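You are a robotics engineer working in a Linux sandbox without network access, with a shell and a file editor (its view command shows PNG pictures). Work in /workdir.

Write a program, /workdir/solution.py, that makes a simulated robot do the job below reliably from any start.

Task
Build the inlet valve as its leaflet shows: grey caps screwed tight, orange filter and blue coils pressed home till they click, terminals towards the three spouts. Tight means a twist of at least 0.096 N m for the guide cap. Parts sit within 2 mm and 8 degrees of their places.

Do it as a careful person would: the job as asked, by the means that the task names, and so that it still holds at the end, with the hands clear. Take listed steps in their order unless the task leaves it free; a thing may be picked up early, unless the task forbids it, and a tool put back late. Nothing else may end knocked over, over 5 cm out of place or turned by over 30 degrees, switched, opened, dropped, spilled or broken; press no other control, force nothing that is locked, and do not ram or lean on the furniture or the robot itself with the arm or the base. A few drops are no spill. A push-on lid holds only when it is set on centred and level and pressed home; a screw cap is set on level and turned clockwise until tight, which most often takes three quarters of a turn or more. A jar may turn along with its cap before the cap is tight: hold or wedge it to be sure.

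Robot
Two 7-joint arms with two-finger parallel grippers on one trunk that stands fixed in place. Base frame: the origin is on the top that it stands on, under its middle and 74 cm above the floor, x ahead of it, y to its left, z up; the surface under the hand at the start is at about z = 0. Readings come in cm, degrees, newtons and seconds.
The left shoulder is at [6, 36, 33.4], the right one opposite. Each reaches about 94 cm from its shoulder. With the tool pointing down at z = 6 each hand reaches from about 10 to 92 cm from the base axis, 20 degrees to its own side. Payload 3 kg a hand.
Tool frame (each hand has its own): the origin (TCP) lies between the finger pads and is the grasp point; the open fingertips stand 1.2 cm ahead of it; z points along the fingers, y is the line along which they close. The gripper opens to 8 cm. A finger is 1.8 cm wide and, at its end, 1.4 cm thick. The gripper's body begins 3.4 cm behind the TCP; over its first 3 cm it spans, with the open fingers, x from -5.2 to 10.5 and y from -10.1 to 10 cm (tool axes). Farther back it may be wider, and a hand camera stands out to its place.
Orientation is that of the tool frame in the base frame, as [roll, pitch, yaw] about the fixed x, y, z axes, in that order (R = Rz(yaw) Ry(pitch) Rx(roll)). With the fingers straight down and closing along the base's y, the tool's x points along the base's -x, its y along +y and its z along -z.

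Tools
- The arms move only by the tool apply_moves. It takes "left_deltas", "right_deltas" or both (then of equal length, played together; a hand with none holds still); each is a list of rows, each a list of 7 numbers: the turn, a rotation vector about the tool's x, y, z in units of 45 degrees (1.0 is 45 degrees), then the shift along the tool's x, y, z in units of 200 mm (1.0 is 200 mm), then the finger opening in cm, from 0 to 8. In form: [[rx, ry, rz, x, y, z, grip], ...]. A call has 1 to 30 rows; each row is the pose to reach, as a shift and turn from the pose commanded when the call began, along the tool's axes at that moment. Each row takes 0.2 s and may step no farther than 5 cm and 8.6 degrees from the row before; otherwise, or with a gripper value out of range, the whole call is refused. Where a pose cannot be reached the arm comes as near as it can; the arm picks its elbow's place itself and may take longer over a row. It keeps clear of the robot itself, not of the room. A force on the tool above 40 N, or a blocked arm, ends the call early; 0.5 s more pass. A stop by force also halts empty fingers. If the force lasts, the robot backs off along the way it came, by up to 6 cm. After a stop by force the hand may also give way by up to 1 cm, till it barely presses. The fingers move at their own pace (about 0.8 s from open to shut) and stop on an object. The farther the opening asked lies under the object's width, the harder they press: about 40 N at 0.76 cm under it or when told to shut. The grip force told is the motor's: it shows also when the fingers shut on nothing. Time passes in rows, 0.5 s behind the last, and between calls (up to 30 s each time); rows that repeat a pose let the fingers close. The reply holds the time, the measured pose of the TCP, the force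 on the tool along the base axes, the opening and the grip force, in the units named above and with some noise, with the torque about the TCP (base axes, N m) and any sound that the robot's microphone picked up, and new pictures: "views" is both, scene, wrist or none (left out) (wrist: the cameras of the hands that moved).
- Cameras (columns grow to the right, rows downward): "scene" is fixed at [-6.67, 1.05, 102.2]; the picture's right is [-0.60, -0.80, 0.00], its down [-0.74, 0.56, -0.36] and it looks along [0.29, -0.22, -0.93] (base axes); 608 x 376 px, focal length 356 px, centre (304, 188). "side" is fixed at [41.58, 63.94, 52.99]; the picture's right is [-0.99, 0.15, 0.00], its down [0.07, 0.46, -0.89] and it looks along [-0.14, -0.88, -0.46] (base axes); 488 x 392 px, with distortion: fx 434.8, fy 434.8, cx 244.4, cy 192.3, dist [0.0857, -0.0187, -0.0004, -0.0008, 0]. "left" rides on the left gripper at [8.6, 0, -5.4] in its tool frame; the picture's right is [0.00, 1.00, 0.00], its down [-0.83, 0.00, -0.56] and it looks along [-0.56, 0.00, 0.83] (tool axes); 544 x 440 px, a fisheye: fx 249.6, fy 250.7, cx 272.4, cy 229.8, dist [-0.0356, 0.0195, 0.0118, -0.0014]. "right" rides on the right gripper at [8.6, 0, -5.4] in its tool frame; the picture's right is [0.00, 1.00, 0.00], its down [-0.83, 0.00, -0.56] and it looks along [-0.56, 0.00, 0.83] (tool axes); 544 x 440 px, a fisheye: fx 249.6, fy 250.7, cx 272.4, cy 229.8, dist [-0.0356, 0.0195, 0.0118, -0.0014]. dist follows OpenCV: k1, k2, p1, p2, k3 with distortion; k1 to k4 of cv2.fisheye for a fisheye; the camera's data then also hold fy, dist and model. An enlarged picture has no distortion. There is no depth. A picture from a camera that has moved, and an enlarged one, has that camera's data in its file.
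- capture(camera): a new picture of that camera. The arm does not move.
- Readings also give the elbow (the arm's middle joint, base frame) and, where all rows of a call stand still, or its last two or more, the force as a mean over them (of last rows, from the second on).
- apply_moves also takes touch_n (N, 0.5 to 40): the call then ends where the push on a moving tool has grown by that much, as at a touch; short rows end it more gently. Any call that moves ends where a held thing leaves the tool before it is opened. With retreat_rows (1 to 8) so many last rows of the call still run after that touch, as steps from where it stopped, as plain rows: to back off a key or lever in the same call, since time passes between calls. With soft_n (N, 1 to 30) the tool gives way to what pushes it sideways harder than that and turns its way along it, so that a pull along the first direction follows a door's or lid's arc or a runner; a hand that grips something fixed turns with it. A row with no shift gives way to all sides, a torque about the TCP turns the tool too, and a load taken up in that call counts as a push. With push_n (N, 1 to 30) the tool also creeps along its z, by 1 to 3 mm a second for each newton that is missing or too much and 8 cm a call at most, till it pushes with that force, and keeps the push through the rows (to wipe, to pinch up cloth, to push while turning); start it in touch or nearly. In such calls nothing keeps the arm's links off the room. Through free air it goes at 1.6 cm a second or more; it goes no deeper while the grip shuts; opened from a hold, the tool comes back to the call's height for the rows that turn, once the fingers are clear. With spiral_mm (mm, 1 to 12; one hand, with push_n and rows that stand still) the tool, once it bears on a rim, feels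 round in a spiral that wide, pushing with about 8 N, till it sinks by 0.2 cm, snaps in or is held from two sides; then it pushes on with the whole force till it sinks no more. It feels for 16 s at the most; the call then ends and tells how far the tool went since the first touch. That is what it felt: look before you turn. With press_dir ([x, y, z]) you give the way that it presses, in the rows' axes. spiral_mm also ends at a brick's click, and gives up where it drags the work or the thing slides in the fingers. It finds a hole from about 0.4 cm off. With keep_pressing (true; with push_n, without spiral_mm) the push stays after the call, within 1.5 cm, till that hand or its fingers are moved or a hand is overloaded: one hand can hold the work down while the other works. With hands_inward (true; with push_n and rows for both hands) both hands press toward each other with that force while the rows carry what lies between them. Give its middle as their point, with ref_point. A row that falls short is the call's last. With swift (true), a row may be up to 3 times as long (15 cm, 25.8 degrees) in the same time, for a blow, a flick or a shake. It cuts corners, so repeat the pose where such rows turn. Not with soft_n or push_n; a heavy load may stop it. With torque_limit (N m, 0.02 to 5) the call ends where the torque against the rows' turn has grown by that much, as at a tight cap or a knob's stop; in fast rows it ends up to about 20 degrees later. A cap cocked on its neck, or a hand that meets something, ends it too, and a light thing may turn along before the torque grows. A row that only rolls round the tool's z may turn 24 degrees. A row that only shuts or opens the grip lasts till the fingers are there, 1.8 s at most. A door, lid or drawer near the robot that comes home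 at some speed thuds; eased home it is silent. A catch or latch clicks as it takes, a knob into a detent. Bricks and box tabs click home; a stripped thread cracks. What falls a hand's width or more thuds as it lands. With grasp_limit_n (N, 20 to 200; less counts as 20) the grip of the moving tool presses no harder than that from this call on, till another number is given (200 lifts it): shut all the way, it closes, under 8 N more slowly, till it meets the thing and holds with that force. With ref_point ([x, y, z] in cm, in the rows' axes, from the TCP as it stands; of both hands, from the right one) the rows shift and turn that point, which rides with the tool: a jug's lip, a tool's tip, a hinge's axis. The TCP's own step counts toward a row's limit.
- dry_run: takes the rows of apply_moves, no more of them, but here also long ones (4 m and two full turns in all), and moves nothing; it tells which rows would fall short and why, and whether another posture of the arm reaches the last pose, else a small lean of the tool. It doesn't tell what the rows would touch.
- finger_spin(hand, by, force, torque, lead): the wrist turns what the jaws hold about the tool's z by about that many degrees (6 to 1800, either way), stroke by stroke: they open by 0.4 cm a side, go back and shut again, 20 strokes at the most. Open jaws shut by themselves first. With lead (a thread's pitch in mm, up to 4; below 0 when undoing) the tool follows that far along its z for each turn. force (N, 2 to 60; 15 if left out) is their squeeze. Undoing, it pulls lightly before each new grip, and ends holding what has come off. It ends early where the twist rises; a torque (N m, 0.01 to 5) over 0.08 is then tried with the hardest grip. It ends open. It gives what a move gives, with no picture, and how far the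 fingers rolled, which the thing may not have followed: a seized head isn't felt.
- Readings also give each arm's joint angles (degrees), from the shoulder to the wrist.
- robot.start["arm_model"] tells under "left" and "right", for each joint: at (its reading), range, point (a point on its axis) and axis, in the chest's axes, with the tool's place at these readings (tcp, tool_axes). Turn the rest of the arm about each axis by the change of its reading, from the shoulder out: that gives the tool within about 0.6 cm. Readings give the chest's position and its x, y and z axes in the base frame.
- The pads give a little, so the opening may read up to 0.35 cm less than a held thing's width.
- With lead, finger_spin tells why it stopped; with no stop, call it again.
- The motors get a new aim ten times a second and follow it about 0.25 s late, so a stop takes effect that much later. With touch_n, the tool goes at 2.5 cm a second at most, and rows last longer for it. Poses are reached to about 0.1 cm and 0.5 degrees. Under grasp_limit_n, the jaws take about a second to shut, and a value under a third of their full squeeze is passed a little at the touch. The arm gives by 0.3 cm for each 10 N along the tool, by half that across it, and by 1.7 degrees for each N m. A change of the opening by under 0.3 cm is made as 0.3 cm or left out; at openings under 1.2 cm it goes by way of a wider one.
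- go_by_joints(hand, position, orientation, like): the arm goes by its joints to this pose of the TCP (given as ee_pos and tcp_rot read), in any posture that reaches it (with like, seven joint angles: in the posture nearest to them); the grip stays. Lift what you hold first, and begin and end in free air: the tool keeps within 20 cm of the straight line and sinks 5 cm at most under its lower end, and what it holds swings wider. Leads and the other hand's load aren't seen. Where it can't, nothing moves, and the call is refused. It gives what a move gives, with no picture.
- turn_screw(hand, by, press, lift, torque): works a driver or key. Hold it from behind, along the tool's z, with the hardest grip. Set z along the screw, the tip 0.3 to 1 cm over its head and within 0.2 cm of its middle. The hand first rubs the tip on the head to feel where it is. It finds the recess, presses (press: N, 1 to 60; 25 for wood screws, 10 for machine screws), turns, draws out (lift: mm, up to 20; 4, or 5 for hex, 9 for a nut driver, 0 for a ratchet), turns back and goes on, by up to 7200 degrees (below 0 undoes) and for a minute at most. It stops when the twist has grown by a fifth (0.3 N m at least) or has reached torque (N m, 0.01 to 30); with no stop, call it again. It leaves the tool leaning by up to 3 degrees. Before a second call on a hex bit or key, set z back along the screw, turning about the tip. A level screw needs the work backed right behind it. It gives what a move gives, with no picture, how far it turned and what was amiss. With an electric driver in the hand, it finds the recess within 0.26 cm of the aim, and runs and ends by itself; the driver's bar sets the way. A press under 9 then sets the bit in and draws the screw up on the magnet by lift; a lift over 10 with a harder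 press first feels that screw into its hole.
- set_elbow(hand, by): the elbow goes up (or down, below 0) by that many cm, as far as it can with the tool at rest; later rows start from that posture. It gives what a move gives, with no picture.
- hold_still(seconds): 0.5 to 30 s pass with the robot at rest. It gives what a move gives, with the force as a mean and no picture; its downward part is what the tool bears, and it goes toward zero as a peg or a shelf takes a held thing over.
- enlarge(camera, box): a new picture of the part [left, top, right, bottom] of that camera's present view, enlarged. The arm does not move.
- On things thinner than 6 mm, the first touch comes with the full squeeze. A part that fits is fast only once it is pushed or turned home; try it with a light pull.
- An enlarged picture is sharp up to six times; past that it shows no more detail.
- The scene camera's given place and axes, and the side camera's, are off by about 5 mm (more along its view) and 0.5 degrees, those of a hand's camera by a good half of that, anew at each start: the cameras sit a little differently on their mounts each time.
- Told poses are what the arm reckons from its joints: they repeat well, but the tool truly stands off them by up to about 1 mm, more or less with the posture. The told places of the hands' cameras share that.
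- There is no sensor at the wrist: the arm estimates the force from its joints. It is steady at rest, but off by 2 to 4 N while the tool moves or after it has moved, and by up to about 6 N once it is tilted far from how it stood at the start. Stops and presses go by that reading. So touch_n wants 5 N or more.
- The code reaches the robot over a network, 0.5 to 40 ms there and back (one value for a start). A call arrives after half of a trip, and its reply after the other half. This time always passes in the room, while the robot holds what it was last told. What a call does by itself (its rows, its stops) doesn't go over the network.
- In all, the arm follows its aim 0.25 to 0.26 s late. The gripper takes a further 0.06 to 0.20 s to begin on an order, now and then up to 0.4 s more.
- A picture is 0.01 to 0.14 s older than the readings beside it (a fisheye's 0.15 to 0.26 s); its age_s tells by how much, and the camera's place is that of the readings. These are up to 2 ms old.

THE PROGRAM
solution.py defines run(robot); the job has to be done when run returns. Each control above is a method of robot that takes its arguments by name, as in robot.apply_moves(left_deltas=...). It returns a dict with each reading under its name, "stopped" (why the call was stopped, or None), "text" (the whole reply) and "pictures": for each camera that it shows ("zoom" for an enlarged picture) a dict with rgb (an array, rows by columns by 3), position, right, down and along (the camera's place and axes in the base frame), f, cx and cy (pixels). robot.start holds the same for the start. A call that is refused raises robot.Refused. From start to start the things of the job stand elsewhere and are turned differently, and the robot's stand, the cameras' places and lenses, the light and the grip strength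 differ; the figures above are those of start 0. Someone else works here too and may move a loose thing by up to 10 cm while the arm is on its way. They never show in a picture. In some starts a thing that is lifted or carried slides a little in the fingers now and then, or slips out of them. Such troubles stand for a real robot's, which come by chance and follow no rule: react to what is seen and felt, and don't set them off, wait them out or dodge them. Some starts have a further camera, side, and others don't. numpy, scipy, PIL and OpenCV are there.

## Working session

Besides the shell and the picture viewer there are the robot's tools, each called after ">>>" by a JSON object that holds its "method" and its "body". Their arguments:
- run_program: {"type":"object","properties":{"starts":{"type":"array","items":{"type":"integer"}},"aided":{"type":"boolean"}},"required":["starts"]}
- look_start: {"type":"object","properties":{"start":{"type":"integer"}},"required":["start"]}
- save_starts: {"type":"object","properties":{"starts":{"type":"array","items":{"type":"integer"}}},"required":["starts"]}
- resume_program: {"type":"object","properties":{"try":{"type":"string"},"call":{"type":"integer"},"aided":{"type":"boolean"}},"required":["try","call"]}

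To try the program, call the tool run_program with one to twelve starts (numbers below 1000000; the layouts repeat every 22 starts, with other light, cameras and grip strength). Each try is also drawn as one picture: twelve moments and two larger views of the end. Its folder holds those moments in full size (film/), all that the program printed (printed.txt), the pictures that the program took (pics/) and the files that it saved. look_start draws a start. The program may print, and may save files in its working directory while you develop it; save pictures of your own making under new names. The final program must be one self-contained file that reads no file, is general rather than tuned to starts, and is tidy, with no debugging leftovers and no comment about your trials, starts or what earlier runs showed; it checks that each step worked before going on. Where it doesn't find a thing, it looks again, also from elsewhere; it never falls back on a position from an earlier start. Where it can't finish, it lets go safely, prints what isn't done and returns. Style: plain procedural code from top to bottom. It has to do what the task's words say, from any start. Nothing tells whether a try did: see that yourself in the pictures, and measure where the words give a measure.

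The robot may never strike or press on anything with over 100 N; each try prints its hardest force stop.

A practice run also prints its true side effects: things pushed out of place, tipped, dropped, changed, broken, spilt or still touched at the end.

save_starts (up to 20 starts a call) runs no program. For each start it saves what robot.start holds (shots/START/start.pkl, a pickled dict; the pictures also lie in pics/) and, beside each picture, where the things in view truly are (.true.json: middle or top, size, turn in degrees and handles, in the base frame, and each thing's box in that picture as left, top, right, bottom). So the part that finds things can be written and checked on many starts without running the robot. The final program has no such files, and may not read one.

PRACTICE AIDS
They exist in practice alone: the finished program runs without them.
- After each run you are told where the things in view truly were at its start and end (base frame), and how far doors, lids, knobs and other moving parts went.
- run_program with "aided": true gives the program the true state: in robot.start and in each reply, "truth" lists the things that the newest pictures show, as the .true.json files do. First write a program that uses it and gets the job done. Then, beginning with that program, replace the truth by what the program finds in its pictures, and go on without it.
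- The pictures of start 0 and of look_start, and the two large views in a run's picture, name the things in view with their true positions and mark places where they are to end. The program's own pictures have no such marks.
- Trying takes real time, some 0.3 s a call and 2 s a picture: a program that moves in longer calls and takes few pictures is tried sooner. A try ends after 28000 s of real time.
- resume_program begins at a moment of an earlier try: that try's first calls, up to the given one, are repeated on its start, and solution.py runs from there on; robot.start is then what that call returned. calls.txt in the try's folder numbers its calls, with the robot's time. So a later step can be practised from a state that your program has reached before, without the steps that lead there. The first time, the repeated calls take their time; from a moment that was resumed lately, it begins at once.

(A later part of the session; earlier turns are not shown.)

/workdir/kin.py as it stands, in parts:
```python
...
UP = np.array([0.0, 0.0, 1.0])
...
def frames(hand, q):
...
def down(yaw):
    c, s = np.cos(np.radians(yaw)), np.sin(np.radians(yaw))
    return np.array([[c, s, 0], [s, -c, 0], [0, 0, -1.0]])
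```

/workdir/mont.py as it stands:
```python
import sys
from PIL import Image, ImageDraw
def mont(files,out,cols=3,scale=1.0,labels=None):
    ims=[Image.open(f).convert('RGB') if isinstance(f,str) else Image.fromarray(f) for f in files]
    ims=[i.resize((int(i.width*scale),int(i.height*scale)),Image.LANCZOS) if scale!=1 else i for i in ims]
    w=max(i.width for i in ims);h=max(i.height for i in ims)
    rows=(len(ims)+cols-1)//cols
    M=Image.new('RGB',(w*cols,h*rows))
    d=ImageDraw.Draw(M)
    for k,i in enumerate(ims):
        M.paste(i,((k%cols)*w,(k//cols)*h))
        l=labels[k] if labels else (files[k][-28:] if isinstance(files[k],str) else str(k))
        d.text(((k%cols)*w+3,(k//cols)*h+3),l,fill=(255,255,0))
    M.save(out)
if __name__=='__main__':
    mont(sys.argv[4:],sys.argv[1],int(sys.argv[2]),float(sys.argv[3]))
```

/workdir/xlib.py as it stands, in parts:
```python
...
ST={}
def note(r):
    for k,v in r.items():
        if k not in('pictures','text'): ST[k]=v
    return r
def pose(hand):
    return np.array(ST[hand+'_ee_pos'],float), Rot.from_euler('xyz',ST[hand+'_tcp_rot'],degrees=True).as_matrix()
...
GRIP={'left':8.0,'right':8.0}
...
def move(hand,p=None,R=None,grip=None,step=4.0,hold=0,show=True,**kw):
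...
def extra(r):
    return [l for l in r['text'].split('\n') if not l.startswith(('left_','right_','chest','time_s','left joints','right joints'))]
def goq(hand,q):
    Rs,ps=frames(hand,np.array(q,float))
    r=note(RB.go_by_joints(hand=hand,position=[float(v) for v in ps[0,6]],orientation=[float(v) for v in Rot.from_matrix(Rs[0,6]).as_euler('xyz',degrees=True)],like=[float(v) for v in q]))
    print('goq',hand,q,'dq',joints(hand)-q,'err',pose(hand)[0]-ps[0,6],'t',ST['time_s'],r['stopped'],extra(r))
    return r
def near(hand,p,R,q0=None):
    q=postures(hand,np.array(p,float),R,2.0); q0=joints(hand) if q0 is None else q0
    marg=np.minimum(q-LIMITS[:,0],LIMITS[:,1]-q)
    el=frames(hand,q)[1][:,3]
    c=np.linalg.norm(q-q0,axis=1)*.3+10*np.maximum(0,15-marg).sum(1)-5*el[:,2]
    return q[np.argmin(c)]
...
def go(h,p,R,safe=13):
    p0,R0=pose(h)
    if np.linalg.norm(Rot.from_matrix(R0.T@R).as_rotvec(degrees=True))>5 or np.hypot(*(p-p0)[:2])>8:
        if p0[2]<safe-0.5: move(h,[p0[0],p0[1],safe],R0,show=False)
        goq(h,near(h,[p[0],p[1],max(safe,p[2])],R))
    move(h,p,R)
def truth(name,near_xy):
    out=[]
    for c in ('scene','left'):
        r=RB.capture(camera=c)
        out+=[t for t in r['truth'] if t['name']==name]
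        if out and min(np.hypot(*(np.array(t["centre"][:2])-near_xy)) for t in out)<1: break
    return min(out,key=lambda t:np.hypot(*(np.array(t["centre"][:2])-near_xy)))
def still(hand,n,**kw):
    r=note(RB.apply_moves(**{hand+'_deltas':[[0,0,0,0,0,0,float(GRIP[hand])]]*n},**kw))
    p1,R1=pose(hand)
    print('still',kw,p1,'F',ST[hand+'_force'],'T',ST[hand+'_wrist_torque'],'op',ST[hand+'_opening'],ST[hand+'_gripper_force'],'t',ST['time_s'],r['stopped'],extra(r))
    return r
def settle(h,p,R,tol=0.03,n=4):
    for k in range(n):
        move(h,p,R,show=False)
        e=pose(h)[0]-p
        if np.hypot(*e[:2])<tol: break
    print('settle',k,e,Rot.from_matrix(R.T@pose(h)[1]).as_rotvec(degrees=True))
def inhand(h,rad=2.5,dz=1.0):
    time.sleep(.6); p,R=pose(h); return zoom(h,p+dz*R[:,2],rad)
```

```bash
cd /workdir; grep -v '^zoom\|^goq' runs/012_start0/printed.txt | sed 's/q \[[^]]*\]//; s/the commanded pose now lies[^]]*//g' | cut -c1-330 | head -60; python3 mont.py v/a.png 7 0.42 runs/012_start0/pics/*zoom.png
```

```text
{'name': 'inlet filter', 'centre': [31.6, 13.0, 1.4], 'size': [2.4, 2.4, 2.8], 'yaw': -97.0, 'tilt': 0, 'foot_top_z': [0.0, 2.8]}
move left [31.6  13.    7.95] err [-0.02 -0.04 -0.02] [ 0.3  0.1 -0. ]  F [0.5, 1.0, 1.6] T [0.01, -0.06, 0.18] op 7.99 0.0 t 3.9 None []
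settle 3 [ 0.   -0.01 -0.1 ] [ 0.3  0.1 -0. ]
still {} [31.6  12.98  2.85] F [-0.2, 0.5, -1.1] T [0.0, -0.03, 0.2] op 0.31 40.3 t 10.3 None []
move left [31.6  13.    9.95] err [-0.02  0.   -0.02] [-0.1 -0.   0. ]  F [0.9, 1.2, -2.3] T [-0.04, -0.02, 0.18] op 0.29 39.8 t 11.2 None []
move left [ 31.69 -18.53   9.5 ] err [ 0.05 -0.01 -0.1 ] [-0.2  0.3 -0.4]  F [0.5, -1.0, 1.1] T [0.12, 0.02, 0.32] op 0.29 40.2 t 15.9 None []
settle 3 [-0.02  0.02 -0.01] [ 0.1 -0.1  0.1]
move left [ 31.69 -18.53   5.  ] err [-0.03  0.01  1.14] [-0.2  0.3 -0.4]  F [2.6, -2.0, 3.1] T [0.14, 0.21, 0.28] op 0.29 40.1 t 21.6 stopped in row 8 (left hand): the force on the tool changed by as much as was asked; ]
still {'push_n': 20} [ 31.63 -18.53   6.  ] F [-0.3, 6.9, 19.0] T [0.12, 0.32, 0.29] op 0.29 40.0 t 24.1 None ['heard: snap']
move left [ 31.63 -18.53   6.  ] err [0.   0.01 0.  ] [ 0.  -0.1 -0.1]  F [3.4, -1.6, -2.0] T [0.07, 0.25, 0.3] op 3.0 0.0 t 27.3 None []
move left [ 31.69 -18.53  11.  ] err [-0.06  0.01 -0.84] [-0.2  0.1  0.2]  F [0.6, 0.7, -0.8] T [-0.02, -0.12, 0.17] op 3.0 0.0 t 28.2 None []
[21.3, -3.0, 0.7]
move left [21.3 -3.   6.9] err [ 0.04 -0.04  0.05] [0.  0.  0.3]  F [0.4, -0.6, 0.4] T [0.04, 0.05, 0.03] op 3.0 0.0 t 32.3 None []
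settle 1 [-0.01 -0.02 -0.01] [-0.   0.  -0.1]
still {} [21.24 -2.97  1.95] F [0.9, 0.9, 3.6] T [0.1, 0.19, 0.2] op 0.49 39.9 t 37.3 None []
move left [21.3 -3.   8.9] err [-0.02  0.05 -0.07] [-0.1 -0.   0.2]  F [1.5, -0.9, -1.4] T [0.13, 0.12, 0.14] op 0.48 39.6 t 38.3 None []
move left [ 26.09 -13.33   8.5 ] err [ 0.06 -0.04  0.02] [ 0.   0.1 -0. ]  F [-0.8, -0.8, 0.3] T [0.11, 0.0, 0.14] op 0.48 40.1 t 41.0 None []
settle 3 [ 0.03  0.01 -0.06] [-0.2  0.2 -0.1]
move left [ 26.09 -13.33   4.5 ] err [-0.14 -0.01  1.  ] [ 0.1 -0.2  0. ]  F [1.0, -0.7, 0.5] T [0.13, 0.09, 0.21] op 0.48 39.7 t 45.9 stopped in row 4 (left hand): the force on the tool changed by as much as was asked; ]
move left [ 25.95 -13.34   5.5 ] err [ 0.08 -0.06 -0.03] [0. 0. 0.]  F [2.0, -0.5, -0.4] T [0.12, 0.18, 0.21] op 2.48 0.1 t 48.2 None []
move left [ 26.09 -13.33   9.  ] err [-0.    0.07  0.02] [-0.   0.2  0.3]  F [1.2, 0.6, 0.1] T [0.06, 0.02, 0.18] op 2.48 0.1 t 49.1 None []
[20.8, 10.5, 0.7]
move left [20.8 10.5  6.9] err [ 0.03 -0.04 -0.02] [-0.1 -0.   0.4]  F [1.2, -0.2, -1.5] T [-0.07, 0.11, 0.04] op 2.48 0.1 t 54.1 None []
settle 3 [0.01 0.05 0.1 ] [-0.3 -0.1 -0.2]
still {} [20.75 10.59  2.02] F [-4.8, 0.9, 8.7] T [0.24, 0.11, 0.2] op 0.49 40.5 t 60.7 stopped in row 1 (left hand): the force on the tool passed its limit at 40 N (the readings are from after the stop); the commanded pose is now the measured one ['stops so far: 1, the hardest at 40 N', 'stopped in row 1 (left hand): the force 
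move left [20.8 10.5  8.9] err [ 0.1   0.01 -0.06] [0.2 0.2 0.2]  F [0.3, 0.1, 0.9] T [0.04, -0.01, 0.14] op 0.49 40.5 t 62.2 None ['stops so far: 1, the hardest at 40 N']
move left [ 26.09 -18.53   8.5 ] err [-0.01 -0.06 -0.02] [ 0.   0.1 -0.3]  F [-0.9, 1.6, -0.1] T [-0.11, -0.16, 0.19] op 0.49 40.1 t 67.0 None ['stops so far: 1, the hardest at 40 N']
settle 3 [-0.    0.05 -0.05] [ 0.1 -0.3  0.4]
move left [ 26.09 -18.53   4.5 ] err [-0.05 -0.06  0.7 ] [ 0.1 -0.2  0. ]  F [0.9, 0.9, 0.9] T [-0.06, 0.14, 0.25] op 0.49 40.3 t 72.1 stopped in row 5 (left hand): the force on the tool changed by as much as was asked; ]
move left [ 26.04 -18.59   5.2 ] err [0. 0. 0.] [0. 0. 0.]  F [1.1, 1.1, 0.6] T [-0.06, 0.14, 0.25] op 2.49 0.2 t 74.2 None ['stops so far: 1, the hardest at 40 N']
move left [ 26.09 -18.53   9.  ] err [0.05 0.02 0.03] [-0.2  0.1  0. ]  F [0.8, 0.1, 0.7] T [0.03, -0.01, 0.19] op 2.49 0.1 t 75.1 None ['stops so far: 1, the hardest at 40 N']
[14.2, -17.5, 0.7]
move left [ 14.2 -17.5   6.9] err [0.03 0.   0.07] [-0.1  0.1  0. ]  F [0.4, 0.5, 0.6] T [0.03, -0.04, 0.11] op 2.49 0.1 t 78.3 None ['stops so far: 1, the hardest at 40 N']
settle 3 [ 0.04  0.02 -0.03] [ 0.3  0.1 -0. ]
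still {} [ 14.32 -17.7    2.41] F [3.7, -1.5, 8.4] T [-0.08, 0.0, 0.2] op 0.49 40.1 t 85.0 None ['stops so far: 1, the hardest at 40 N']
move left [ 14.2 -17.5   8.9] err [-0.1   0.19 -0.48] [-0.5  0.2  0. ]  F [0.7, -0.5, -0.5] T [0.07, 0.03, 0.13] op 0.49 39.8 t 85.9 None ['stops so far: 1, the hardest at 40 N']
move left [ 26.09 -23.73   8.5 ] err [-0.01  0.01  0.1 ] [-0.1 -0.1  0.2]  F [1.1, 1.4, 0.0] T [-0.06, 0.07, 0.17] op 0.49 40.3 t 88.5 None ['stops so far: 1, the hardest at 40 N']
settle 3 [-0.03  0.01 -0.02] [-0.3  0.1  0.3]
move left [ 26.09 -23.73   4.5 ] err [-0.04  0.02  1.05] [-0.3  0.1  0.2]  F [-3.5, -0.7, 1.5] T [-0.01, 0.1, 0.07] op 0.49 39.9 t 93.5 stopped in row 4 (left hand): the force on the tool changed by as much as was asked; ]
move left [ 26.05 -23.71   5.55] err [0.15 0.02 0.01] [0. 0. 0.]  F [0.5, 1.1, 0.3] T [-0.08, 0.06, 0.1] op 2.49 0.1 t 95.7 None ['stops so far: 1, the hardest at 40 N']
move left [ 26.09 -23.73   9.  ] err [ 0.01 -0.   -0.02] [ 0.1 -0.3 -0.3]  F [1.2, -1.2, -2.7] T [0.16, 0.07, 0.15] op 2.49 0.1 t 96.4 None ['stops so far: 1, the hardest at 40 N']
[20.3, 4.0, 1.9]
move left [20.3  4.   7.9] err [0.   0.04 0.01] [-0.2 -0.1 -0. ]  F [0.5, 0.0, -1.0] T [0.0, 0.02, 0.1] op 2.49 0.1 t 102.2 None ['stops so far: 1, the hardest at 40 N']
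settle 0 [-0.01 -0.02  0.1 ] [0.2 0.2 0.1]
still {} [20.29  3.98  3.  ] F [1.7, 2.7, -0.3] T [-0.15, 0.11, 0.07] op 0.57 40.2 t 106.5 None ['stops so far: 1, the hardest at 40 N']
move left [20.3  4.   9.9] err [ 0.02  0.07 -0.06] [-0.  0. -0.]  F [1.7, 0.9, -2.8] T [-0.01, 0.07, 0.18] op 0.57 40.4 t 107.7 None ['stops so far: 1, the hardest at 40 N']
move left [ 26.09 -13.33   9.5 ] err [ 0.09 -0.02  0.08] [0.2 0.2 0.1]  F [2.1, 1.5, -2.4] T [-0.19, 0.08, 0.04] op 0.57 39.9 t 111.5 None ['stops so far: 1, the hardest at 40 N']
settle 3 [-0.03 -0.02 -0.03] [-0.2 -0.1  0.1]
move left [ 26.09 -13.33   5.6 ] err [-0.01  0.01  0.63] [ 0.2  0.2 -0.3]  F [1.2, -0.9, 2.5] T [0.3, 0.08, 0.08] op 0.57 40.3 t 117.3 stopped in row 9 (left hand): the force on the tool changed by as much as was asked; ]
move left [ 26.08 -13.32   6.23] err [ 0.06 -0.09 -0.02] [0. 0. 0.]  F [1.8, -0.6, -0.1] T [0.2, 0.1, 0.09] op 2.46 0.1 t 119.5 None ['stops so far: 1, the hardest at 40 N']
move left [ 26.09 -13.33  10.  ] err [-0.06  0.08 -0.06] [ 0.3 -0.3  0.2]  F [0.4, -1.3, -1.7] T [0.21, -0.03, 0.08] op 2.46 0.1 t 120.2 None ['stops so far: 1, the hardest at 40 N']
[24.5, 4.0, 1.9]
move left [24.5  4.   7.9] err [-0.03 -0.07  0.01] [ 0.   0.1 -0. ]  F [0.3, -1.9, 0.2] T [0.03, -0.11, 0.28] op 2.46 0.1 t 124.0 None ['stops so far: 1, the hardest at 40 N']
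settle 3 [-0.04  0.03  0.01] [ 0.   0.1 -0. ]
still {} [24.46  4.03  2.91] F [1.4, -0.4, 0.6] T [0.19, 0.11, 0.21] op 0.57 40.0 t 130.4 None ['stops so far: 1, the hardest at 40 N']
move left [24.5  4.   9.9] err [0.02 0.01 0.  ] [ 0.   0.1 -0. ]  F [0.2, -0.4, -1.7] T [0.06, 0.01, 0.09] op 0.57 39.5 t 131.5 None ['stops so far: 1, the hardest at 40 N']
move left [ 26.09 -18.53   9.5 ] err [-0.02  0.01  0.03] [-0.2  0.  -0.1]  F [2.3, 0.6, 0.1] T [-0.04, 0.16, 0.35] op 0.57 39.8 t 135.5 None ['stops so far: 1, the hardest at 40 N']
settle 3 [ 0.03  0.02 -0.04] [0.2 0.1 0.2]
move left [ 26.09 -18.53   5.6 ] err [-0.03 -0.    0.57] [0.2 0.1 0.2]  F [0.7, 0.8, 2.0] T [-0.16, 0.19, 0.19] op 0.57 39.8 t 141.2 stopped in row 9 (left hand): the force on the tool changed by as much as was asked; ]
move left [ 26.06 -18.53   6.17] err [0. 0. 0.] [0. 0. 0.]  F [1.3, 0.5, 0.7] T [-0.16, 0.18, 0.18] op 2.48 0.1 t 143.4 None ['stops so far: 1, the hardest at 40 N']
```

View /workdir/v/a.png

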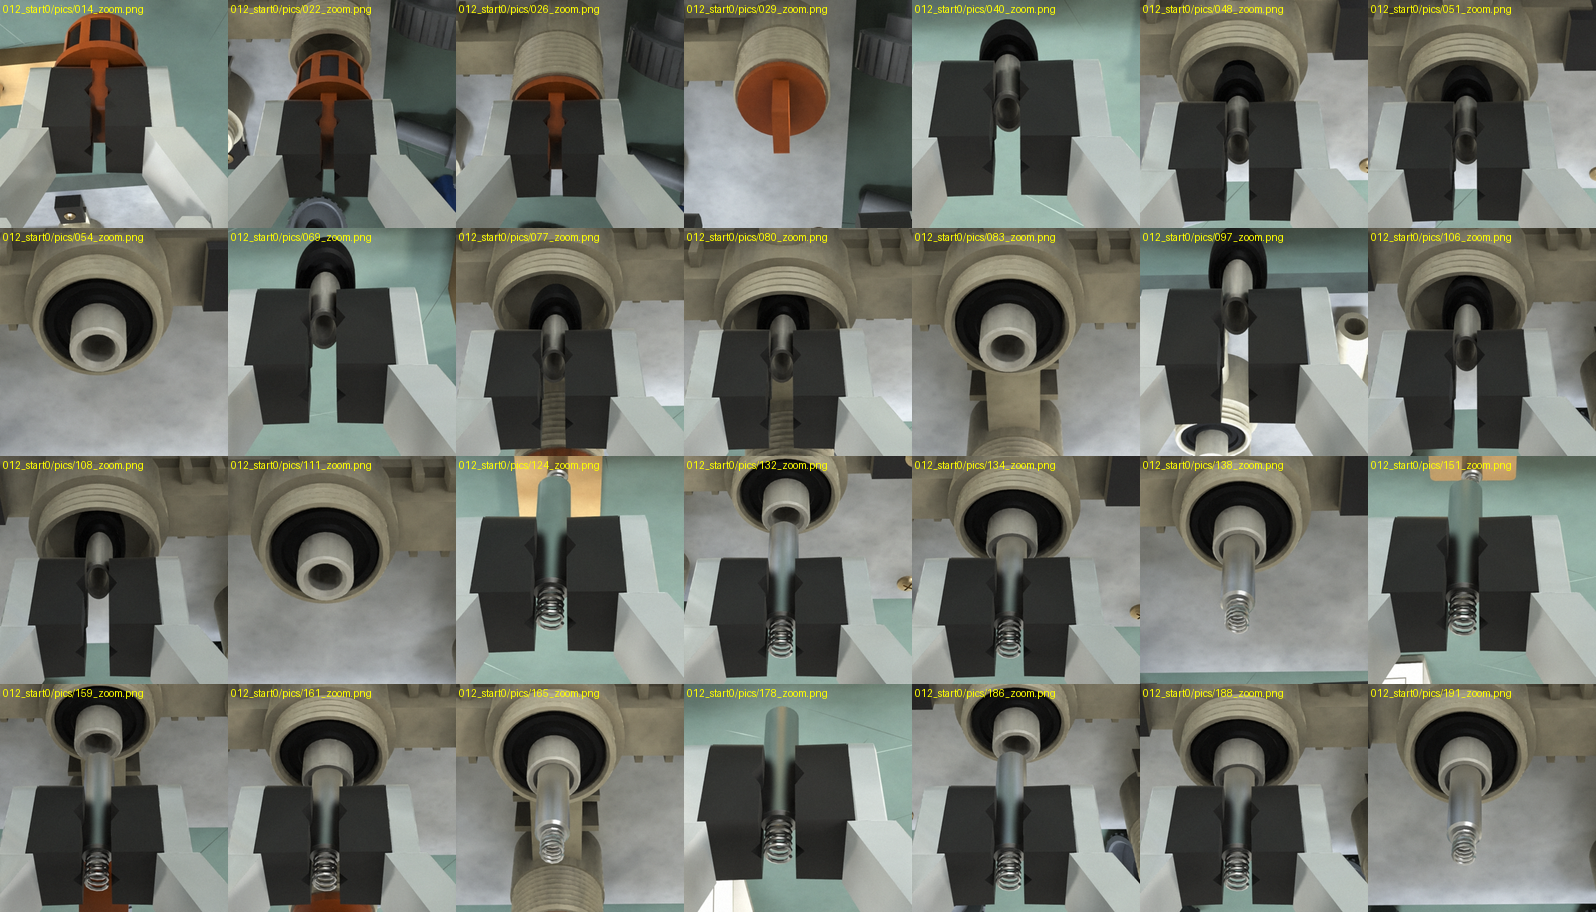

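```bash
cd /workdir
cat >> xlib.py <<'EOF'
ARM=np.array([
 [0,0,-8,0,6],[0,0,-3,0,6],[0,0,0,-12,6],[0,0,0,-17,6],
 [1,0,0,3,6],[1,0,0,8,6],[1,0,-12,0,6],[1,0,-17,0,6],
 [2,0,0,-6,5.5],[2,0,0,-10,6],[2,8,6,0,5.5],[2,8,2,0,5.5],
 [3,0,0,2,5.5],[3,0,0,6,5.5],[3,-8,9.5,0,6],[3,-8,6,0,5.5],
 [4,0,5.5,0,6],[4,0,8,0,5.5],[4,0,0,-22,6],[4,0,5,-18,5],[4,0,8,-13,4],[4,0,9,-7,4],
 [5,0,0,0,5.5],[5,8.8,3,0,5],[5,8.8,-1,0,5],
 [6,0,0,-13.5,5],[6,0,5,-12.5,3.3],[6,0,-5,-12.5,3.3]],float)
def spheres(h,q):
    Rs,ps=frames(h,q); i=ARM[:,0].astype(int)
    return ps[:,i]+np.einsum('nkij,kj->nki',Rs[:,i],ARM[:,1:4])
def tilted(yaw,a): return down(yaw)@Rot.from_euler('y',-a,degrees=True).as_matrix()
def pick(h,xy,yaw,z,op,rad=2.5,dz=1.0,shut=0,**kw):
    R=down(yaw)
    go(h,np.array([*xy,z+5]),R,safe=10); move(h,grip=op,hold=3,show=False)
    move(h,[*xy,z+.6],R,show=False); settle(h,np.array([*xy,z]),R,n=2)
    GRIP[h]=shut; still(h,1,**kw)
    move(h,[*xy,z+8],R); inhand(h,rad,dz)
S=np.array([26.093,-18.528,0])
EOF
sed -i "s/'left joints','right joints')/'left joints','right joints','stop')/" xlib.py
cat > e.py <<'EOF'
def main(robot):
    h='left'
    t=truth('guide cap',[36,-17.1]); print(t)
    yaw=t['yaw']; e=np.array([np.cos(np.radians(yaw)),np.sin(np.radians(yaw)),0]); u=e*np.cos(np.radians(20.5))-UP*np.sin(np.radians(20.5))
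    R=tilted(yaw,20.5); print(R)
    c=np.array([*t['centre'][:2],1.33]); p=c+.9*u-.7*R[:,2]
    go(h,p+[0,0,5],R); move(h,grip=3,hold=3); inhand(h,4,4)
    settle(h,p,R,n=2); GRIP[h]=0; still(h,1)
    base=R.T@(c-2.35*u-pose(h)[0])
    move(h,p+[0,0,12],R); inhand(h,4,0)
    R=tilted(120,-55); ax=R[:,0]; b=np.array([33,-2,1.8*np.hypot(*ax[:2])]); p=b-R@base; print(R,p)
    goq(h,near(h,p+[0,0,8],R)); move(h,p+[0,0,.6],R); inhand(h,4,0)
    move(h,p-[0,0,.3],R,touch_n=5,step=.2)
    move(h,grip=4.5,hold=4); print(truth('guide cap',[33,-2])); inhand(h,4,0)
    move(h,p-3*R[:,2]+[0,0,3],R); move(h,p-3*R[:,2]+[0,0,9],R)
    t=truth('guide cap',[33,-2]); print(t)
    pick(h,t['centre'][:2],180,4.2,3.5,3,2)
    I=S+[0,5.2,0]; R=down(180)
    go(h,I+[0,0,12.5],R,safe=12.5); settle(h,I+[0,0,11.5],R); inhand(h,3.5,3.5)
    move(h,I+[0,0,8.5],R,touch_n=8,step=.4)
    move(h,I+[0,0,6.5],R,touch_n=6,step=.2); inhand(h,3.5,3)
    print(truth('guide cap',I[:2]))
    r=note(robot.finger_spin(hand=h,by=720,force=20,torque=0.15,lead=1.5)); print(r['text'])
    print(truth('guide cap',I[:2])); inhand(h,3.5,3)
EOF
cat kin.py xlib.py e.py > solution.py
```

```text
(no output)
```

>>> {"method": "resume_program", "body": {"try": "012_start0", "call": 166, "aided": true}}

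```text
start 0: the program ran to its end; ended at 229 s after 45 calls; force stops 2, the hardest at 40 N; side effects: none; picture: runs/013_start0/film.png
truly, at the start (base frame, cm): valve diaphragm middle [20.8, 10.5, 0.7], turned 129.0 degrees; valve plunger middle [20.3, 4.0, 1.9], turned 90.0 degrees; valve diaphragm middle [14.2, -17.5, 0.7], turned -150.0 degrees; valve plunger middle [24.5, 4.0, 1.9], turned 90.0 degrees; valve diaphragm middle [21.3, -3.0, 0.7], turned -49.0 degrees; valve plunger middle [28.7, 4.0, 1.9], turned 90.0 degrees; guide cap middle [36.0, -17.1, 1.3], turned 77.0 degrees; valve coil middle [38.2, -33.8, 1.4], turned -114.0 degrees; guide cap middle [29.8, -36.8, 1.3], turned -108.0 degrees; valve coil middle [12.3, -25.2, 1.4], turned -136.0 degrees; guide cap middle [36.9, -27.1, 1.3], turned 175.0 degrees; valve coil middle [27.6, -47.3, 1.4], turned -175.0 degrees; inlet filter middle [31.6, 13.0, 1.4], turned -97.0 degrees; valve leaflet middle [56.2, -19.1, 13.3], turned -85.0 degrees; blue plug middle [27.4, 16.8, 3.1], turned 90.0 degrees; brown plug middle [23.6, 16.8, 3.1], turned 90.0 degrees
truly, at the end (base frame, cm): valve diaphragm middle [26.0, -18.5, 3.8], turned 129.0 degrees; valve plunger middle [26.0, -13.4, 5.2], turned 38.0 degrees; valve diaphragm middle [26.0, -23.7, 3.8], turned -155.0 degrees; valve plunger middle [26.1, -18.5, 5.2], turned 90.0 degrees; valve diaphragm middle [26.0, -13.3, 3.8], turned -50.0 degrees; valve plunger middle [26.1, -23.7, 5.2], turned 89.0 degrees; guide cap middle [41.6, -0.5, 1.3], turned -112.0 degrees; valve coil middle [38.2, -33.8, 1.4], turned -114.0 degrees; guide cap middle [29.8, -36.8, 1.3], turned -108.0 degrees; valve coil middle [12.3, -25.2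, 1.4], turned -136.0 degrees; guide cap middle [36.9, -27.1, 1.3], turned 175.0 degrees; valve coil middle [27.6, -47.3, 1.4], turned -175.0 degrees; inlet filter middle [31.6, -18.5, 4.5], turned -90.0 degrees; valve leaflet middle [56.2, -19.1, 13.3], turned -85.0 degrees; blue plug middle [27.4, 16.8, 3.1], turned 90.0 degrees; brown plug middle [23.6, 16.8, 3.1], turned 90.0 degrees
-0.83]
goq left [ 70.11  16.76  -2.2  131.02   1.19  32.24  67.  ] dq [ 0.59 -0.06 -0.6   0.08  0.31 -0.04 -0.5 ] err [0.01 0.02 0.01] t 201.1 None []
move left [ 26.09 -13.33  12.5 ] err [ 0.01 -0.    0.01] [-0.   0.  -0.2] q [ 70.7  16.8  -2.8 131.    1.6  32.2  66.9] F [2.4, 0.1, 0.7] T [0.02, -0.04, 0.28] op 1.18 40.4 t 201.8 None []
settle 0 [0.01 0.03 0.01] [-0.   0.  -0.2]
zoom left [ 26.1  -13.3    8.01] [272.4  272.37] 70.6 859.5 271.8 104.5 (544, 544, 3) [ 0.56  0.   -0.83]
move left [ 26.09 -13.33   8.5 ] err [ 0.04 -0.17  1.77] [ 0.1 -0.  -0.2] q [ 70.5  19.9  -2.5 130.6   1.7  29.5  66.9] F [0.9, 0.1, 2.6] T [0.06, 0.0, 0.22] op 1.18 40.6 t 204.9 stopped in row 6 (left hand): the force on the tool changed by as much as was asked; the commanded pose now lies on the row's line, as far along as the tool got []
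move left [ 26.09 -13.33   6.5 ] err [ 0.04 -0.16  3.76] [-0.   0.  -0.2] q [ 70.4  19.9  -2.4 130.6   1.7  29.5  66.9] F [2.0, -0.1, 3.1] T [0.05, 0.07, 0.17] op 1.18 40.5 t 206.1 stopped in row 3 (left hand): the force on the tool changed by as much as was asked; the commanded pose now lies on the row's line, as far along as the tool got []
zoom left [ 26.13 -13.49   7.26] [272.4  279.59] 72.7 821.6 271.8 82.6 (544, 544, 3) [ 0.56  0.   -0.83]
{'name': 'guide cap', 'centre': [26.4, -12.3, 7.4], 'size': [3.7, 3.7, 4.7], 'yaw': 37.0, 'tilt': 110, 'foot_top_z': [4.4, 10.5]}
time_s: 228.1
left_ee_pos: [26.3, -13.34, 9.9]
left_tcp_rot: [-179.5, -0.2, 59.7]
left_force: [1.1, 0.2, 1.1]
left_mean force: [1.13, 0.18, 1.11]
left_wrist_torque: [-0.05, 0.01, 0.32]
left_opening: 0.0
left_gripper_force: 22.9
left_joint angles: [42.7, 22.5, 23.6, 129.8, -17.1, 31.1, -40.7]
left_elbow: [17.79, 20.58, 59.68]
right_ee_pos: [55.33, -34.95, 28.77]
right_tcp_rot: [-180.0, 0.0, 180.0]
right_force: [-0.1, -0.5, 1.5]
right_mean force: [-0.06, -0.53, 1.45]
right_wrist_torque: [0.07, -0.03, 0.11]
right_opening: 7.99
right_gripper_force: 0.0
right_joint angles: [0.8, -6.2, 0.4, 132.8, 0.0, 53.4, 1.2]
right_elbow: [10.8, -35.9, 65.7]
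chest position: [0.01, -0.0, 33.41]
chest axes: [[1.0, 0.0, 0.0], [0.0, 1.0, 0.0], [0.0, 0.0, 1.0]]
stops so far: 2, the hardest at 40 N
fingers rolled: 300.0
strokes: 2
stopped: the grip shut on nothing
{'name': 'guide cap', 'centre': [36.9, -27.1, 1.3], 'size': [3.7, 3.7, 4.7], 'yaw': 175.0, 'tilt': 111, 'foot_top_z': [-1.2, 3.9]}
zoom left [ 26.28 -13.32   6.9 ] [272.4  279.59] 72.7 821.6 271.8 82.6 (544, 544, 3) [-0.29 -0.48 -0.83]
```

```bash
cd /workdir; grep -v '^zoom' runs/013_start0/printed.txt | sed 's/q \[[^]]*\]//; s/the commanded pose now lies[^]]*//g' | cut -c1-330 | head -36; python3 mont.py v/a.png 4 0.7 $(ls runs/013_start0/pics/*zoom.png | tail -8)
```

```text
{'name': 'guide cap', 'centre': [36.0, -17.1, 1.3], 'size': [3.7, 3.7, 4.7], 'yaw': 77.0, 'tilt': 111, 'foot_top_z': [-1.3, 4.0]}
[[ 0.21  0.97 -0.08]
 [ 0.91 -0.22 -0.34]
 [-0.35  0.   -0.94]]
goq left [ 32.98  24.87  25.86 126.08  14.62  17.77 -61.  ] d err [ 0.03  0.02 -0.01] t 171.9 None []
move left [ 36.24 -16.04   6.67] err [-0.01 -0.05 -0.03] [-0.16 -0.1   0.09]  F [1.4, 0.8, 0.9] T [0.0, 0.08, 0.26] op 2.49 0.1 t 172.8 None []
move left [ 36.23 -16.09   6.64] err [0.   0.01 0.  ] [0. 0. 0.]  F [1.2, 0.1, 0.7] T [0.06, 0.06, 0.27] op 3.0 0.0 t 174.4 None []
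settle 1 [0.13 0.02 0.84] [ 0.4  0.1 -0. ]
still {} [ 36.41 -16.08   2.58] F [-0.7, 4.7, 19.9] T [0.0, -0.16, 0.19] op 0.0 30.6 t 177.9 None []
move left [ 36.24 -16.04  13.67] err [-0.15 -0.01 -1.02] [ 0.1  0.4 -0. ]  F [2.4, -0.1, 0.0] T [0.1, 0.32, 0.17] op 0.0 30.7 t 179.1 None []
[[-0.29  0.87 -0.41]
 [ 0.5   0.5   0.71]
 [ 0.82  0.   -0.57]] [32.94 -1.56  4.32]
goq left [56.33 37.16 -0.45 99.39 -3.18 98.35 -3.  ] d err [0.03 0.   0.07] t 182.3 None []
move left [32.94 -1.56  4.92] err [-0.02  0.1  -0.13] [0.02 0.3  0.06]  F [1.5, 1.1, 0.3] T [-0.19, 0.1, 0.25] op 0.0 30.6 t 183.4 None []
move left [32.94 -1.56  4.02] err [-0.   -0.05  0.03] [0.02 0.3  0.06]  F [1.3, -0.1, -1.6] T [0.09, 0.1, 0.2] op 0.0 30.4 t 185.4 None []
move left [32.94 -1.61  4.05] err [-0.01 -0.01  0.02] [-0.05 -0.4  -0.17]  F [0.0, -1.2, -0.8] T [0.08, 0.0, 0.04] op 4.49 0.1 t 187.5 None []
{'name': 'guide cap', 'centre': [35.8, -17.7, 1.3], 'size': [3.7, 3.7, 4.7], 'yaw': 44.0, 'tilt': 111, 'foot_top_z': [-1.7, 4.3]}
move left [34.17 -3.69  9.04] err [-0.03 -0.    0.08] [0.12 0.   0.06]  F [0.4, -0.1, -1.9] T [0.11, 0.07, 0.02] op 4.49 0.0 t 189.1 None []
move left [34.17 -3.69 15.04] err [ 0.06 -0.   -0.11] [0.12 0.1  0.06]  F [0.5, 1.7, -2.6] T [0.05, 0.13, 0.14] op 4.49 0.0 t 190.0 None []
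{'name': 'guide cap', 'centre': [35.8, -17.7, 1.3], 'size': [3.7, 3.7, 4.7], 'yaw': 44.0, 'tilt': 111, 'foot_top_z': [-1.7, 4.3]}
goq left [ 64.46  30.29  -3.55 113.03   2.99  36.76  59.  ] d err [0.04 0.03 0.01] t 192.4 None []
move left [ 35.8 -17.7   9.2] err [-0.03  0.01 -0.03] [-0.2 -0.2  0.4]  F [2.2, 0.0, 1.2] T [0.05, 0.05, 0.32] op 4.49 0.1 t 193.1 None []
settle 1 [ 0.01  0.03 -0.03] [ 0.1  0.2 -0.1]
still {} [ 35.82 -17.68   4.19] F [0.5, 0.8, -1.0] T [0.04, -0.16, 0.17] op 1.18 39.8 t 198.1 None []
move left [ 35.8 -17.7  12.2] err [0.06 0.01 0.02] [-0.3 -0.   0.4]  F [0.3, 1.1, -1.2] T [-0.01, -0.1, 0.12] op 1.18 39.6 t 199.2 None []
goq left [ 70.11  16.76  -2.2  131.02   1.19  32.24  67.  ] d err [0.01 0.02 0.01] t 201.1 None []
move left [ 26.09 -13.33  12.5 ] err [ 0.01 -0.    0.01] [-0.   0.  -0.2]  F [2.4, 0.1, 0.7] T [0.02, -0.04, 0.28] op 1.18 40.4 t 201.8 None []
settle 0 [0.01 0.03 0.01] [-0.   0.  -0.2]
move left [ 26.09 -13.33   8.5 ] err [ 0.04 -0.17  1.77] [ 0.1 -0.  -0.2]  F [0.9, 0.1, 2.6] T [0.06, 0.0, 0.22] op 1.18 40.6 t 204.9 stopped in row 6 (left hand): the force on the tool changed by as much as was asked; ]
move left [ 26.09 -13.33   6.5 ] err [ 0.04 -0.16  3.76] [-0.   0.  -0.2]  F [2.0, -0.1, 3.1] T [0.05, 0.07, 0.17] op 1.18 40.5 t 206.1 stopped in row 3 (left hand): the force on the tool changed by as much as was asked; ]
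{'name': 'guide cap', 'centre': [26.4, -12.3, 7.4], 'size': [3.7, 3.7, 4.7], 'yaw': 37.0, 'tilt': 110, 'foot_top_z': [4.4, 10.5]}
time_s: 228.1
left_ee_pos: [26.3, -13.34, 9.9]
left_tcp_rot: [-179.5, -0.2, 59.7]
left_force: [1.1, 0.2, 1.1]
```

View /workdir/v/a.png

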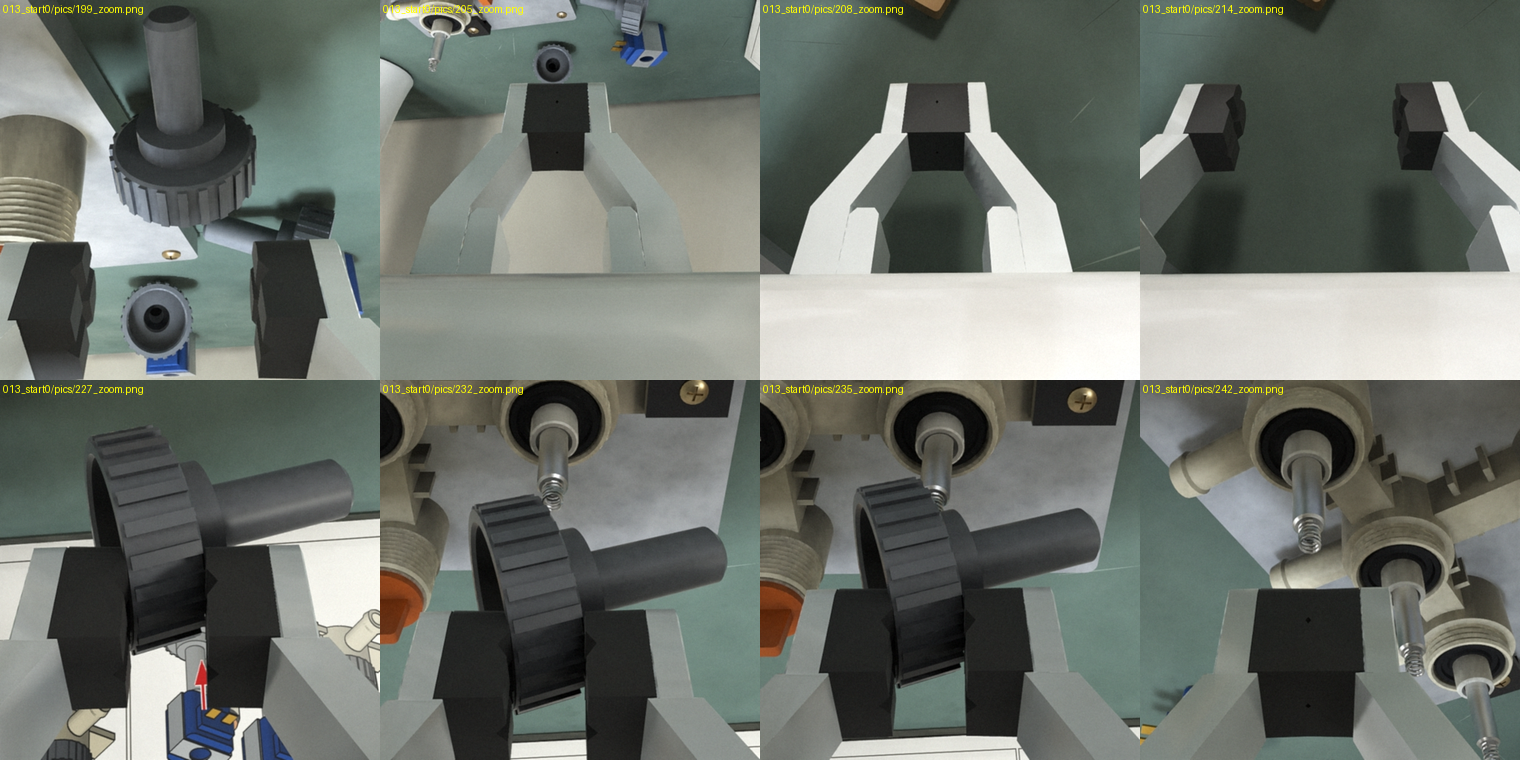

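```bash
cd /workdir; cat > e.py <<'EOF'
def axis(yaw):
    e=np.array([np.cos(np.radians(yaw)),np.sin(np.radians(yaw)),0]); return e*np.cos(np.radians(20.5))-UP*np.sin(np.radians(20.5))
def main(robot):
    h='left'
    t=truth('guide cap',[36,-17.1]); print(t)
    yaw=t['yaw']; u=axis(yaw); c=np.array([*t['centre'][:2],1.33]); p=c-1.75*u
    pick(h,p[:2],yaw,2.5,5,3,1)
    R=down(90); p=np.array([34,-5,2.5]); go(h,p+[0,0,1],R,safe=10); move(h,p-[0,0,.3],R,touch_n=5,step=.2); move(h,grip=5,hold=3); move(h,p+[0,0,7],R)
    t=truth('guide cap',[34,-3.3]); print(t); yaw=t['yaw']; u=axis(yaw)
    R=tilted(yaw,20.5)
    c=np.array([*t['centre'][:2],1.33]); p=c+.9*u-.7*R[:,2]
    go(h,p+[0,0,5],R); move(h,grip=3,hold=3); inhand(h,4,4)
    settle(h,p,R,n=2); GRIP[h]=0; still(h,1)
    base=R.T@(c-2.35*u-pose(h)[0])
    move(h,p+[0,0,12],R); inhand(h,4,0)
    R=tilted(120,-55); ax=R[:,0]; b=np.array([36,-2,1.8*np.hypot(*ax[:2])]); p=b-R@base
    goq(h,near(h,p+[0,0,8],R)); move(h,p+[0,0,.6],R); inhand(h,4,0)
    move(h,p-[0,0,.3],R,touch_n=5,step=.2)
    move(h,grip=4.5,hold=4); print(truth('guide cap',[36,-2])); inhand(h,4,0)
    move(h,p-3*R[:,2]+[0,0,3],R); move(h,p-3*R[:,2]+[0,0,9],R)
    t=truth('guide cap',[36,-2]); print(t)
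    if t['tilt']>5: return
    pick(h,t['centre'][:2],180,4.2,3.5,3,2)
    I=S+[0,5.2,0]; R=down(180)
    go(h,I+[0,0,12.5],R,safe=12.5); settle(h,I+[0,0,11.5],R); inhand(h,3.5,3.5)
    move(h,I+[0,0,8.5],R,touch_n=8,step=.4)
    move(h,I+[0,0,6.5],R,touch_n=6,step=.2); inhand(h,3.5,3)
    print(truth('guide cap',I[:2]))
    r=note(robot.finger_spin(hand=h,by=720,force=20,torque=0.15,lead=1.5)); print(pose(h)[0],ST['left_force'],ST['left_wrist_torque'],ST['left_opening'],extra(r),r['stopped'])
    print(truth('guide cap',I[:2])); inhand(h,3.5,3)
EOF
cat kin.py xlib.py e.py > solution.py
```

```text
(no output)
```

>>> {"method": "resume_program", "body": {"try": "012_start0", "call": 166, "aided": true}}

```text
start 0: the program ran to its end; ended at 206 s after 39 calls; force stops 5, the hardest at 45 N; side effects: none; picture: runs/014_start0/film.png
truly, at the start (base frame, cm): valve diaphragm middle [20.8, 10.5, 0.7], turned 129.0 degrees; valve plunger middle [20.3, 4.0, 1.9], turned 90.0 degrees; valve diaphragm middle [14.2, -17.5, 0.7], turned -150.0 degrees; valve plunger middle [24.5, 4.0, 1.9], turned 90.0 degrees; valve diaphragm middle [21.3, -3.0, 0.7], turned -49.0 degrees; valve plunger middle [28.7, 4.0, 1.9], turned 90.0 degrees; guide cap middle [36.0, -17.1, 1.3], turned 77.0 degrees; valve coil middle [38.2, -33.8, 1.4], turned -114.0 degrees; guide cap middle [29.8, -36.8, 1.3], turned -108.0 degrees; valve coil middle [12.3, -25.2, 1.4], turned -136.0 degrees; guide cap middle [36.9, -27.1, 1.3], turned 175.0 degrees; valve coil middle [27.6, -47.3, 1.4], turned -175.0 degrees; inlet filter middle [31.6, 13.0, 1.4], turned -97.0 degrees; valve leaflet middle [56.2, -19.1, 13.3], turned -85.0 degrees; blue plug middle [27.4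, 16.8, 3.1], turned 90.0 degrees; brown plug middle [23.6, 16.8, 3.1], turned 90.0 degrees
truly, at the end (base frame, cm): valve diaphragm middle [26.0, -18.5, 3.8], turned 129.0 degrees; valve plunger middle [26.1, -13.3, 5.2], turned 91.0 degrees; valve diaphragm middle [26.0, -23.7, 3.8], turned -155.0 degrees; valve plunger middle [26.1, -18.5, 5.2], turned 90.0 degrees; valve diaphragm middle [26.0, -13.3, 3.8], turned -47.0 degrees; guide cap middle [35.5, -17.0, 1.3], turned 113.0 degrees; valve coil middle [38.2, -33.8, 1.4], turned -114.0 degrees; guide cap middle [29.8, -36.8, 1.3], turned -108.0 degrees; valve coil middle [12.3, -25.2, 1.4], turned -136.0 degrees; guide cap middle [36.9, -27.1, 1.3], turned 175.0 degrees; valve coil middle [27.6, -47.3, 1.4], turned -175.0 degrees; inlet filter middle [31.6, -18.5, 4.5], turned -92.0 degrees; blue plug middle [27.4, 16.8, 3.1], turned 90.0 degrees; valve leaflet middle [56.2, -19.1, 13.3], turned -85.0 degrees; brown plug middle [23.6, 16.8, 3.1], turned 90.0 degrees; green plug middle [19.8, 16.8, 3.1], turned 90.0 degrees
4.4  14.6  11.  -63.1] F [0.8, 1.8, 1.9] T [-0.04, 0.05, 0.13] op 5.04 0.1 t 188.9 None []
move left [ 36.22 -16.06   6.75] err [-0.02  0.02 -0.01] [-0.04 -0.   -0.09] q [ 35.7  33.5  23.2 124.4  14.6  11.  -63.1] F [0.8, 1.7, 1.7] T [-0.05, 0.05, 0.13] op 3.04 0.1 t 190.6 None []
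zoom left [ 35.89 -17.41   2.99] [272.4  265.55] 78.4 767.3 271.8 143.2 (544, 544, 3) [-0.18 -0.8  -0.58]
settle 1 [0.06 0.01 0.81] [ 0.63  0.1  -0.19]
still {} [ 35.66 -15.88   2.5 ] F [2.7, -0.8, 4.1] T [0.21, -0.01, 0.28] op 1.61 0.1 t 194.1 stopped in row 1 (left hand): the force on the tool passed its limit at 44 N (the readings are from after the stop); the commanded pose is now the measured one []
move left [ 36.24 -16.04  13.67] err [-0.07  0.06 -0.05] [ 0.  -0.1  0. ] q [ 32.2  24.   26.6 126.4  14.6  18.2 -60.9] F [1.2, -0.3, -1.2] T [0.08, 0.07, 0.13] op 0.0 28.9 t 195.2 None []
zoom left [ 36.17 -15.98  13.62] [272.4  332.49] 98.3 486.1 271.8 -8.8 (544, 544, 3) [-0.18 -0.8  -0.58]
goq left [ 52.29  39.62   2.55  95.02  -5.73 100.32  -3.  ] dq [-0.49 -0.02  0.45 -0.02 -0.07 -0.02  0.2 ] err [0.04 0.04 0.03] t 198.7 None []
move left [35.23 -1.88  4.93] err [-0.01 -0.02 -0.04] [-0.21  0.2   0.29] q [51.8 48.1  3.2 92.7 -6.6 94.5 -2.3] F [1.7, -0.3, 0.5] T [0.0, 0.1, 0.26] op 0.0 29.0 t 199.6 None []
zoom left [35.22 -1.9   4.89] [272.4  332.49] 98.3 486.1 271.8 -8.8 (544, 544, 3) [-0.18  0.31 -0.93]
move left [35.23 -1.88  4.03] err [-0.07  0.01 -0.02] [ 0.05 -0.4  -0.17] q [51.6 48.6  3.2 93.  -6.4 93.1 -1.8] F [2.5, -1.3, 0.3] T [0.11, 0.11, 0.34] op 0.0 29.3 t 201.7 None []
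move left [35.16 -1.87  4.01] err [ 0.   -0.01  0.01] [0. 0. 0.] q [51.6 48.6  3.2 93.  -6.4 93.1 -1.8] F [2.5, -1.4, 0.3] T [0.11, 0.11, 0.34] op 4.54 0.0 t 203.8 None []
{'name': 'guide cap', 'centre': [35.5, -17.0, 1.3], 'size': [3.7, 3.7, 4.7], 'yaw': 113.0, 'tilt': 111, 'foot_top_z': [-1.5, 4.1]}
zoom left [35.16 -1.88  4.02] [272.4  332.49] 98.3 486.1 271.8 -8.8 (544, 544, 3) [-0.17  0.3  -0.94]
move left [36.46 -4.    9.05] err [ 0.01 -0.02  0.01] [ 0.2 -0.   0. ] q [ 51.7  47.2   3.6  86.9  -6.2 101.   -2.4] F [2.2, -1.2, -2.2] T [0.14, 0.18, 0.15] op 4.54 0.1 t 205.5 None []
move left [36.46 -4.   15.05] err [ 0.03  0.01 -0.03] [-0.54  0.2  -0.11] q [ 51.7  41.3   4.   87.6  -6.7 106.3  -2.7] F [1.0, -0.1, -1.7] T [0.1, 0.13, 0.13] op 4.54 0.1 t 206.4 None []
{'name': 'guide cap', 'centre': [35.5, -17.0, 1.3], 'size': [3.7, 3.7, 4.7], 'yaw': 113.0, 'tilt': 111, 'foot_top_z': [-1.5, 4.1]}
```

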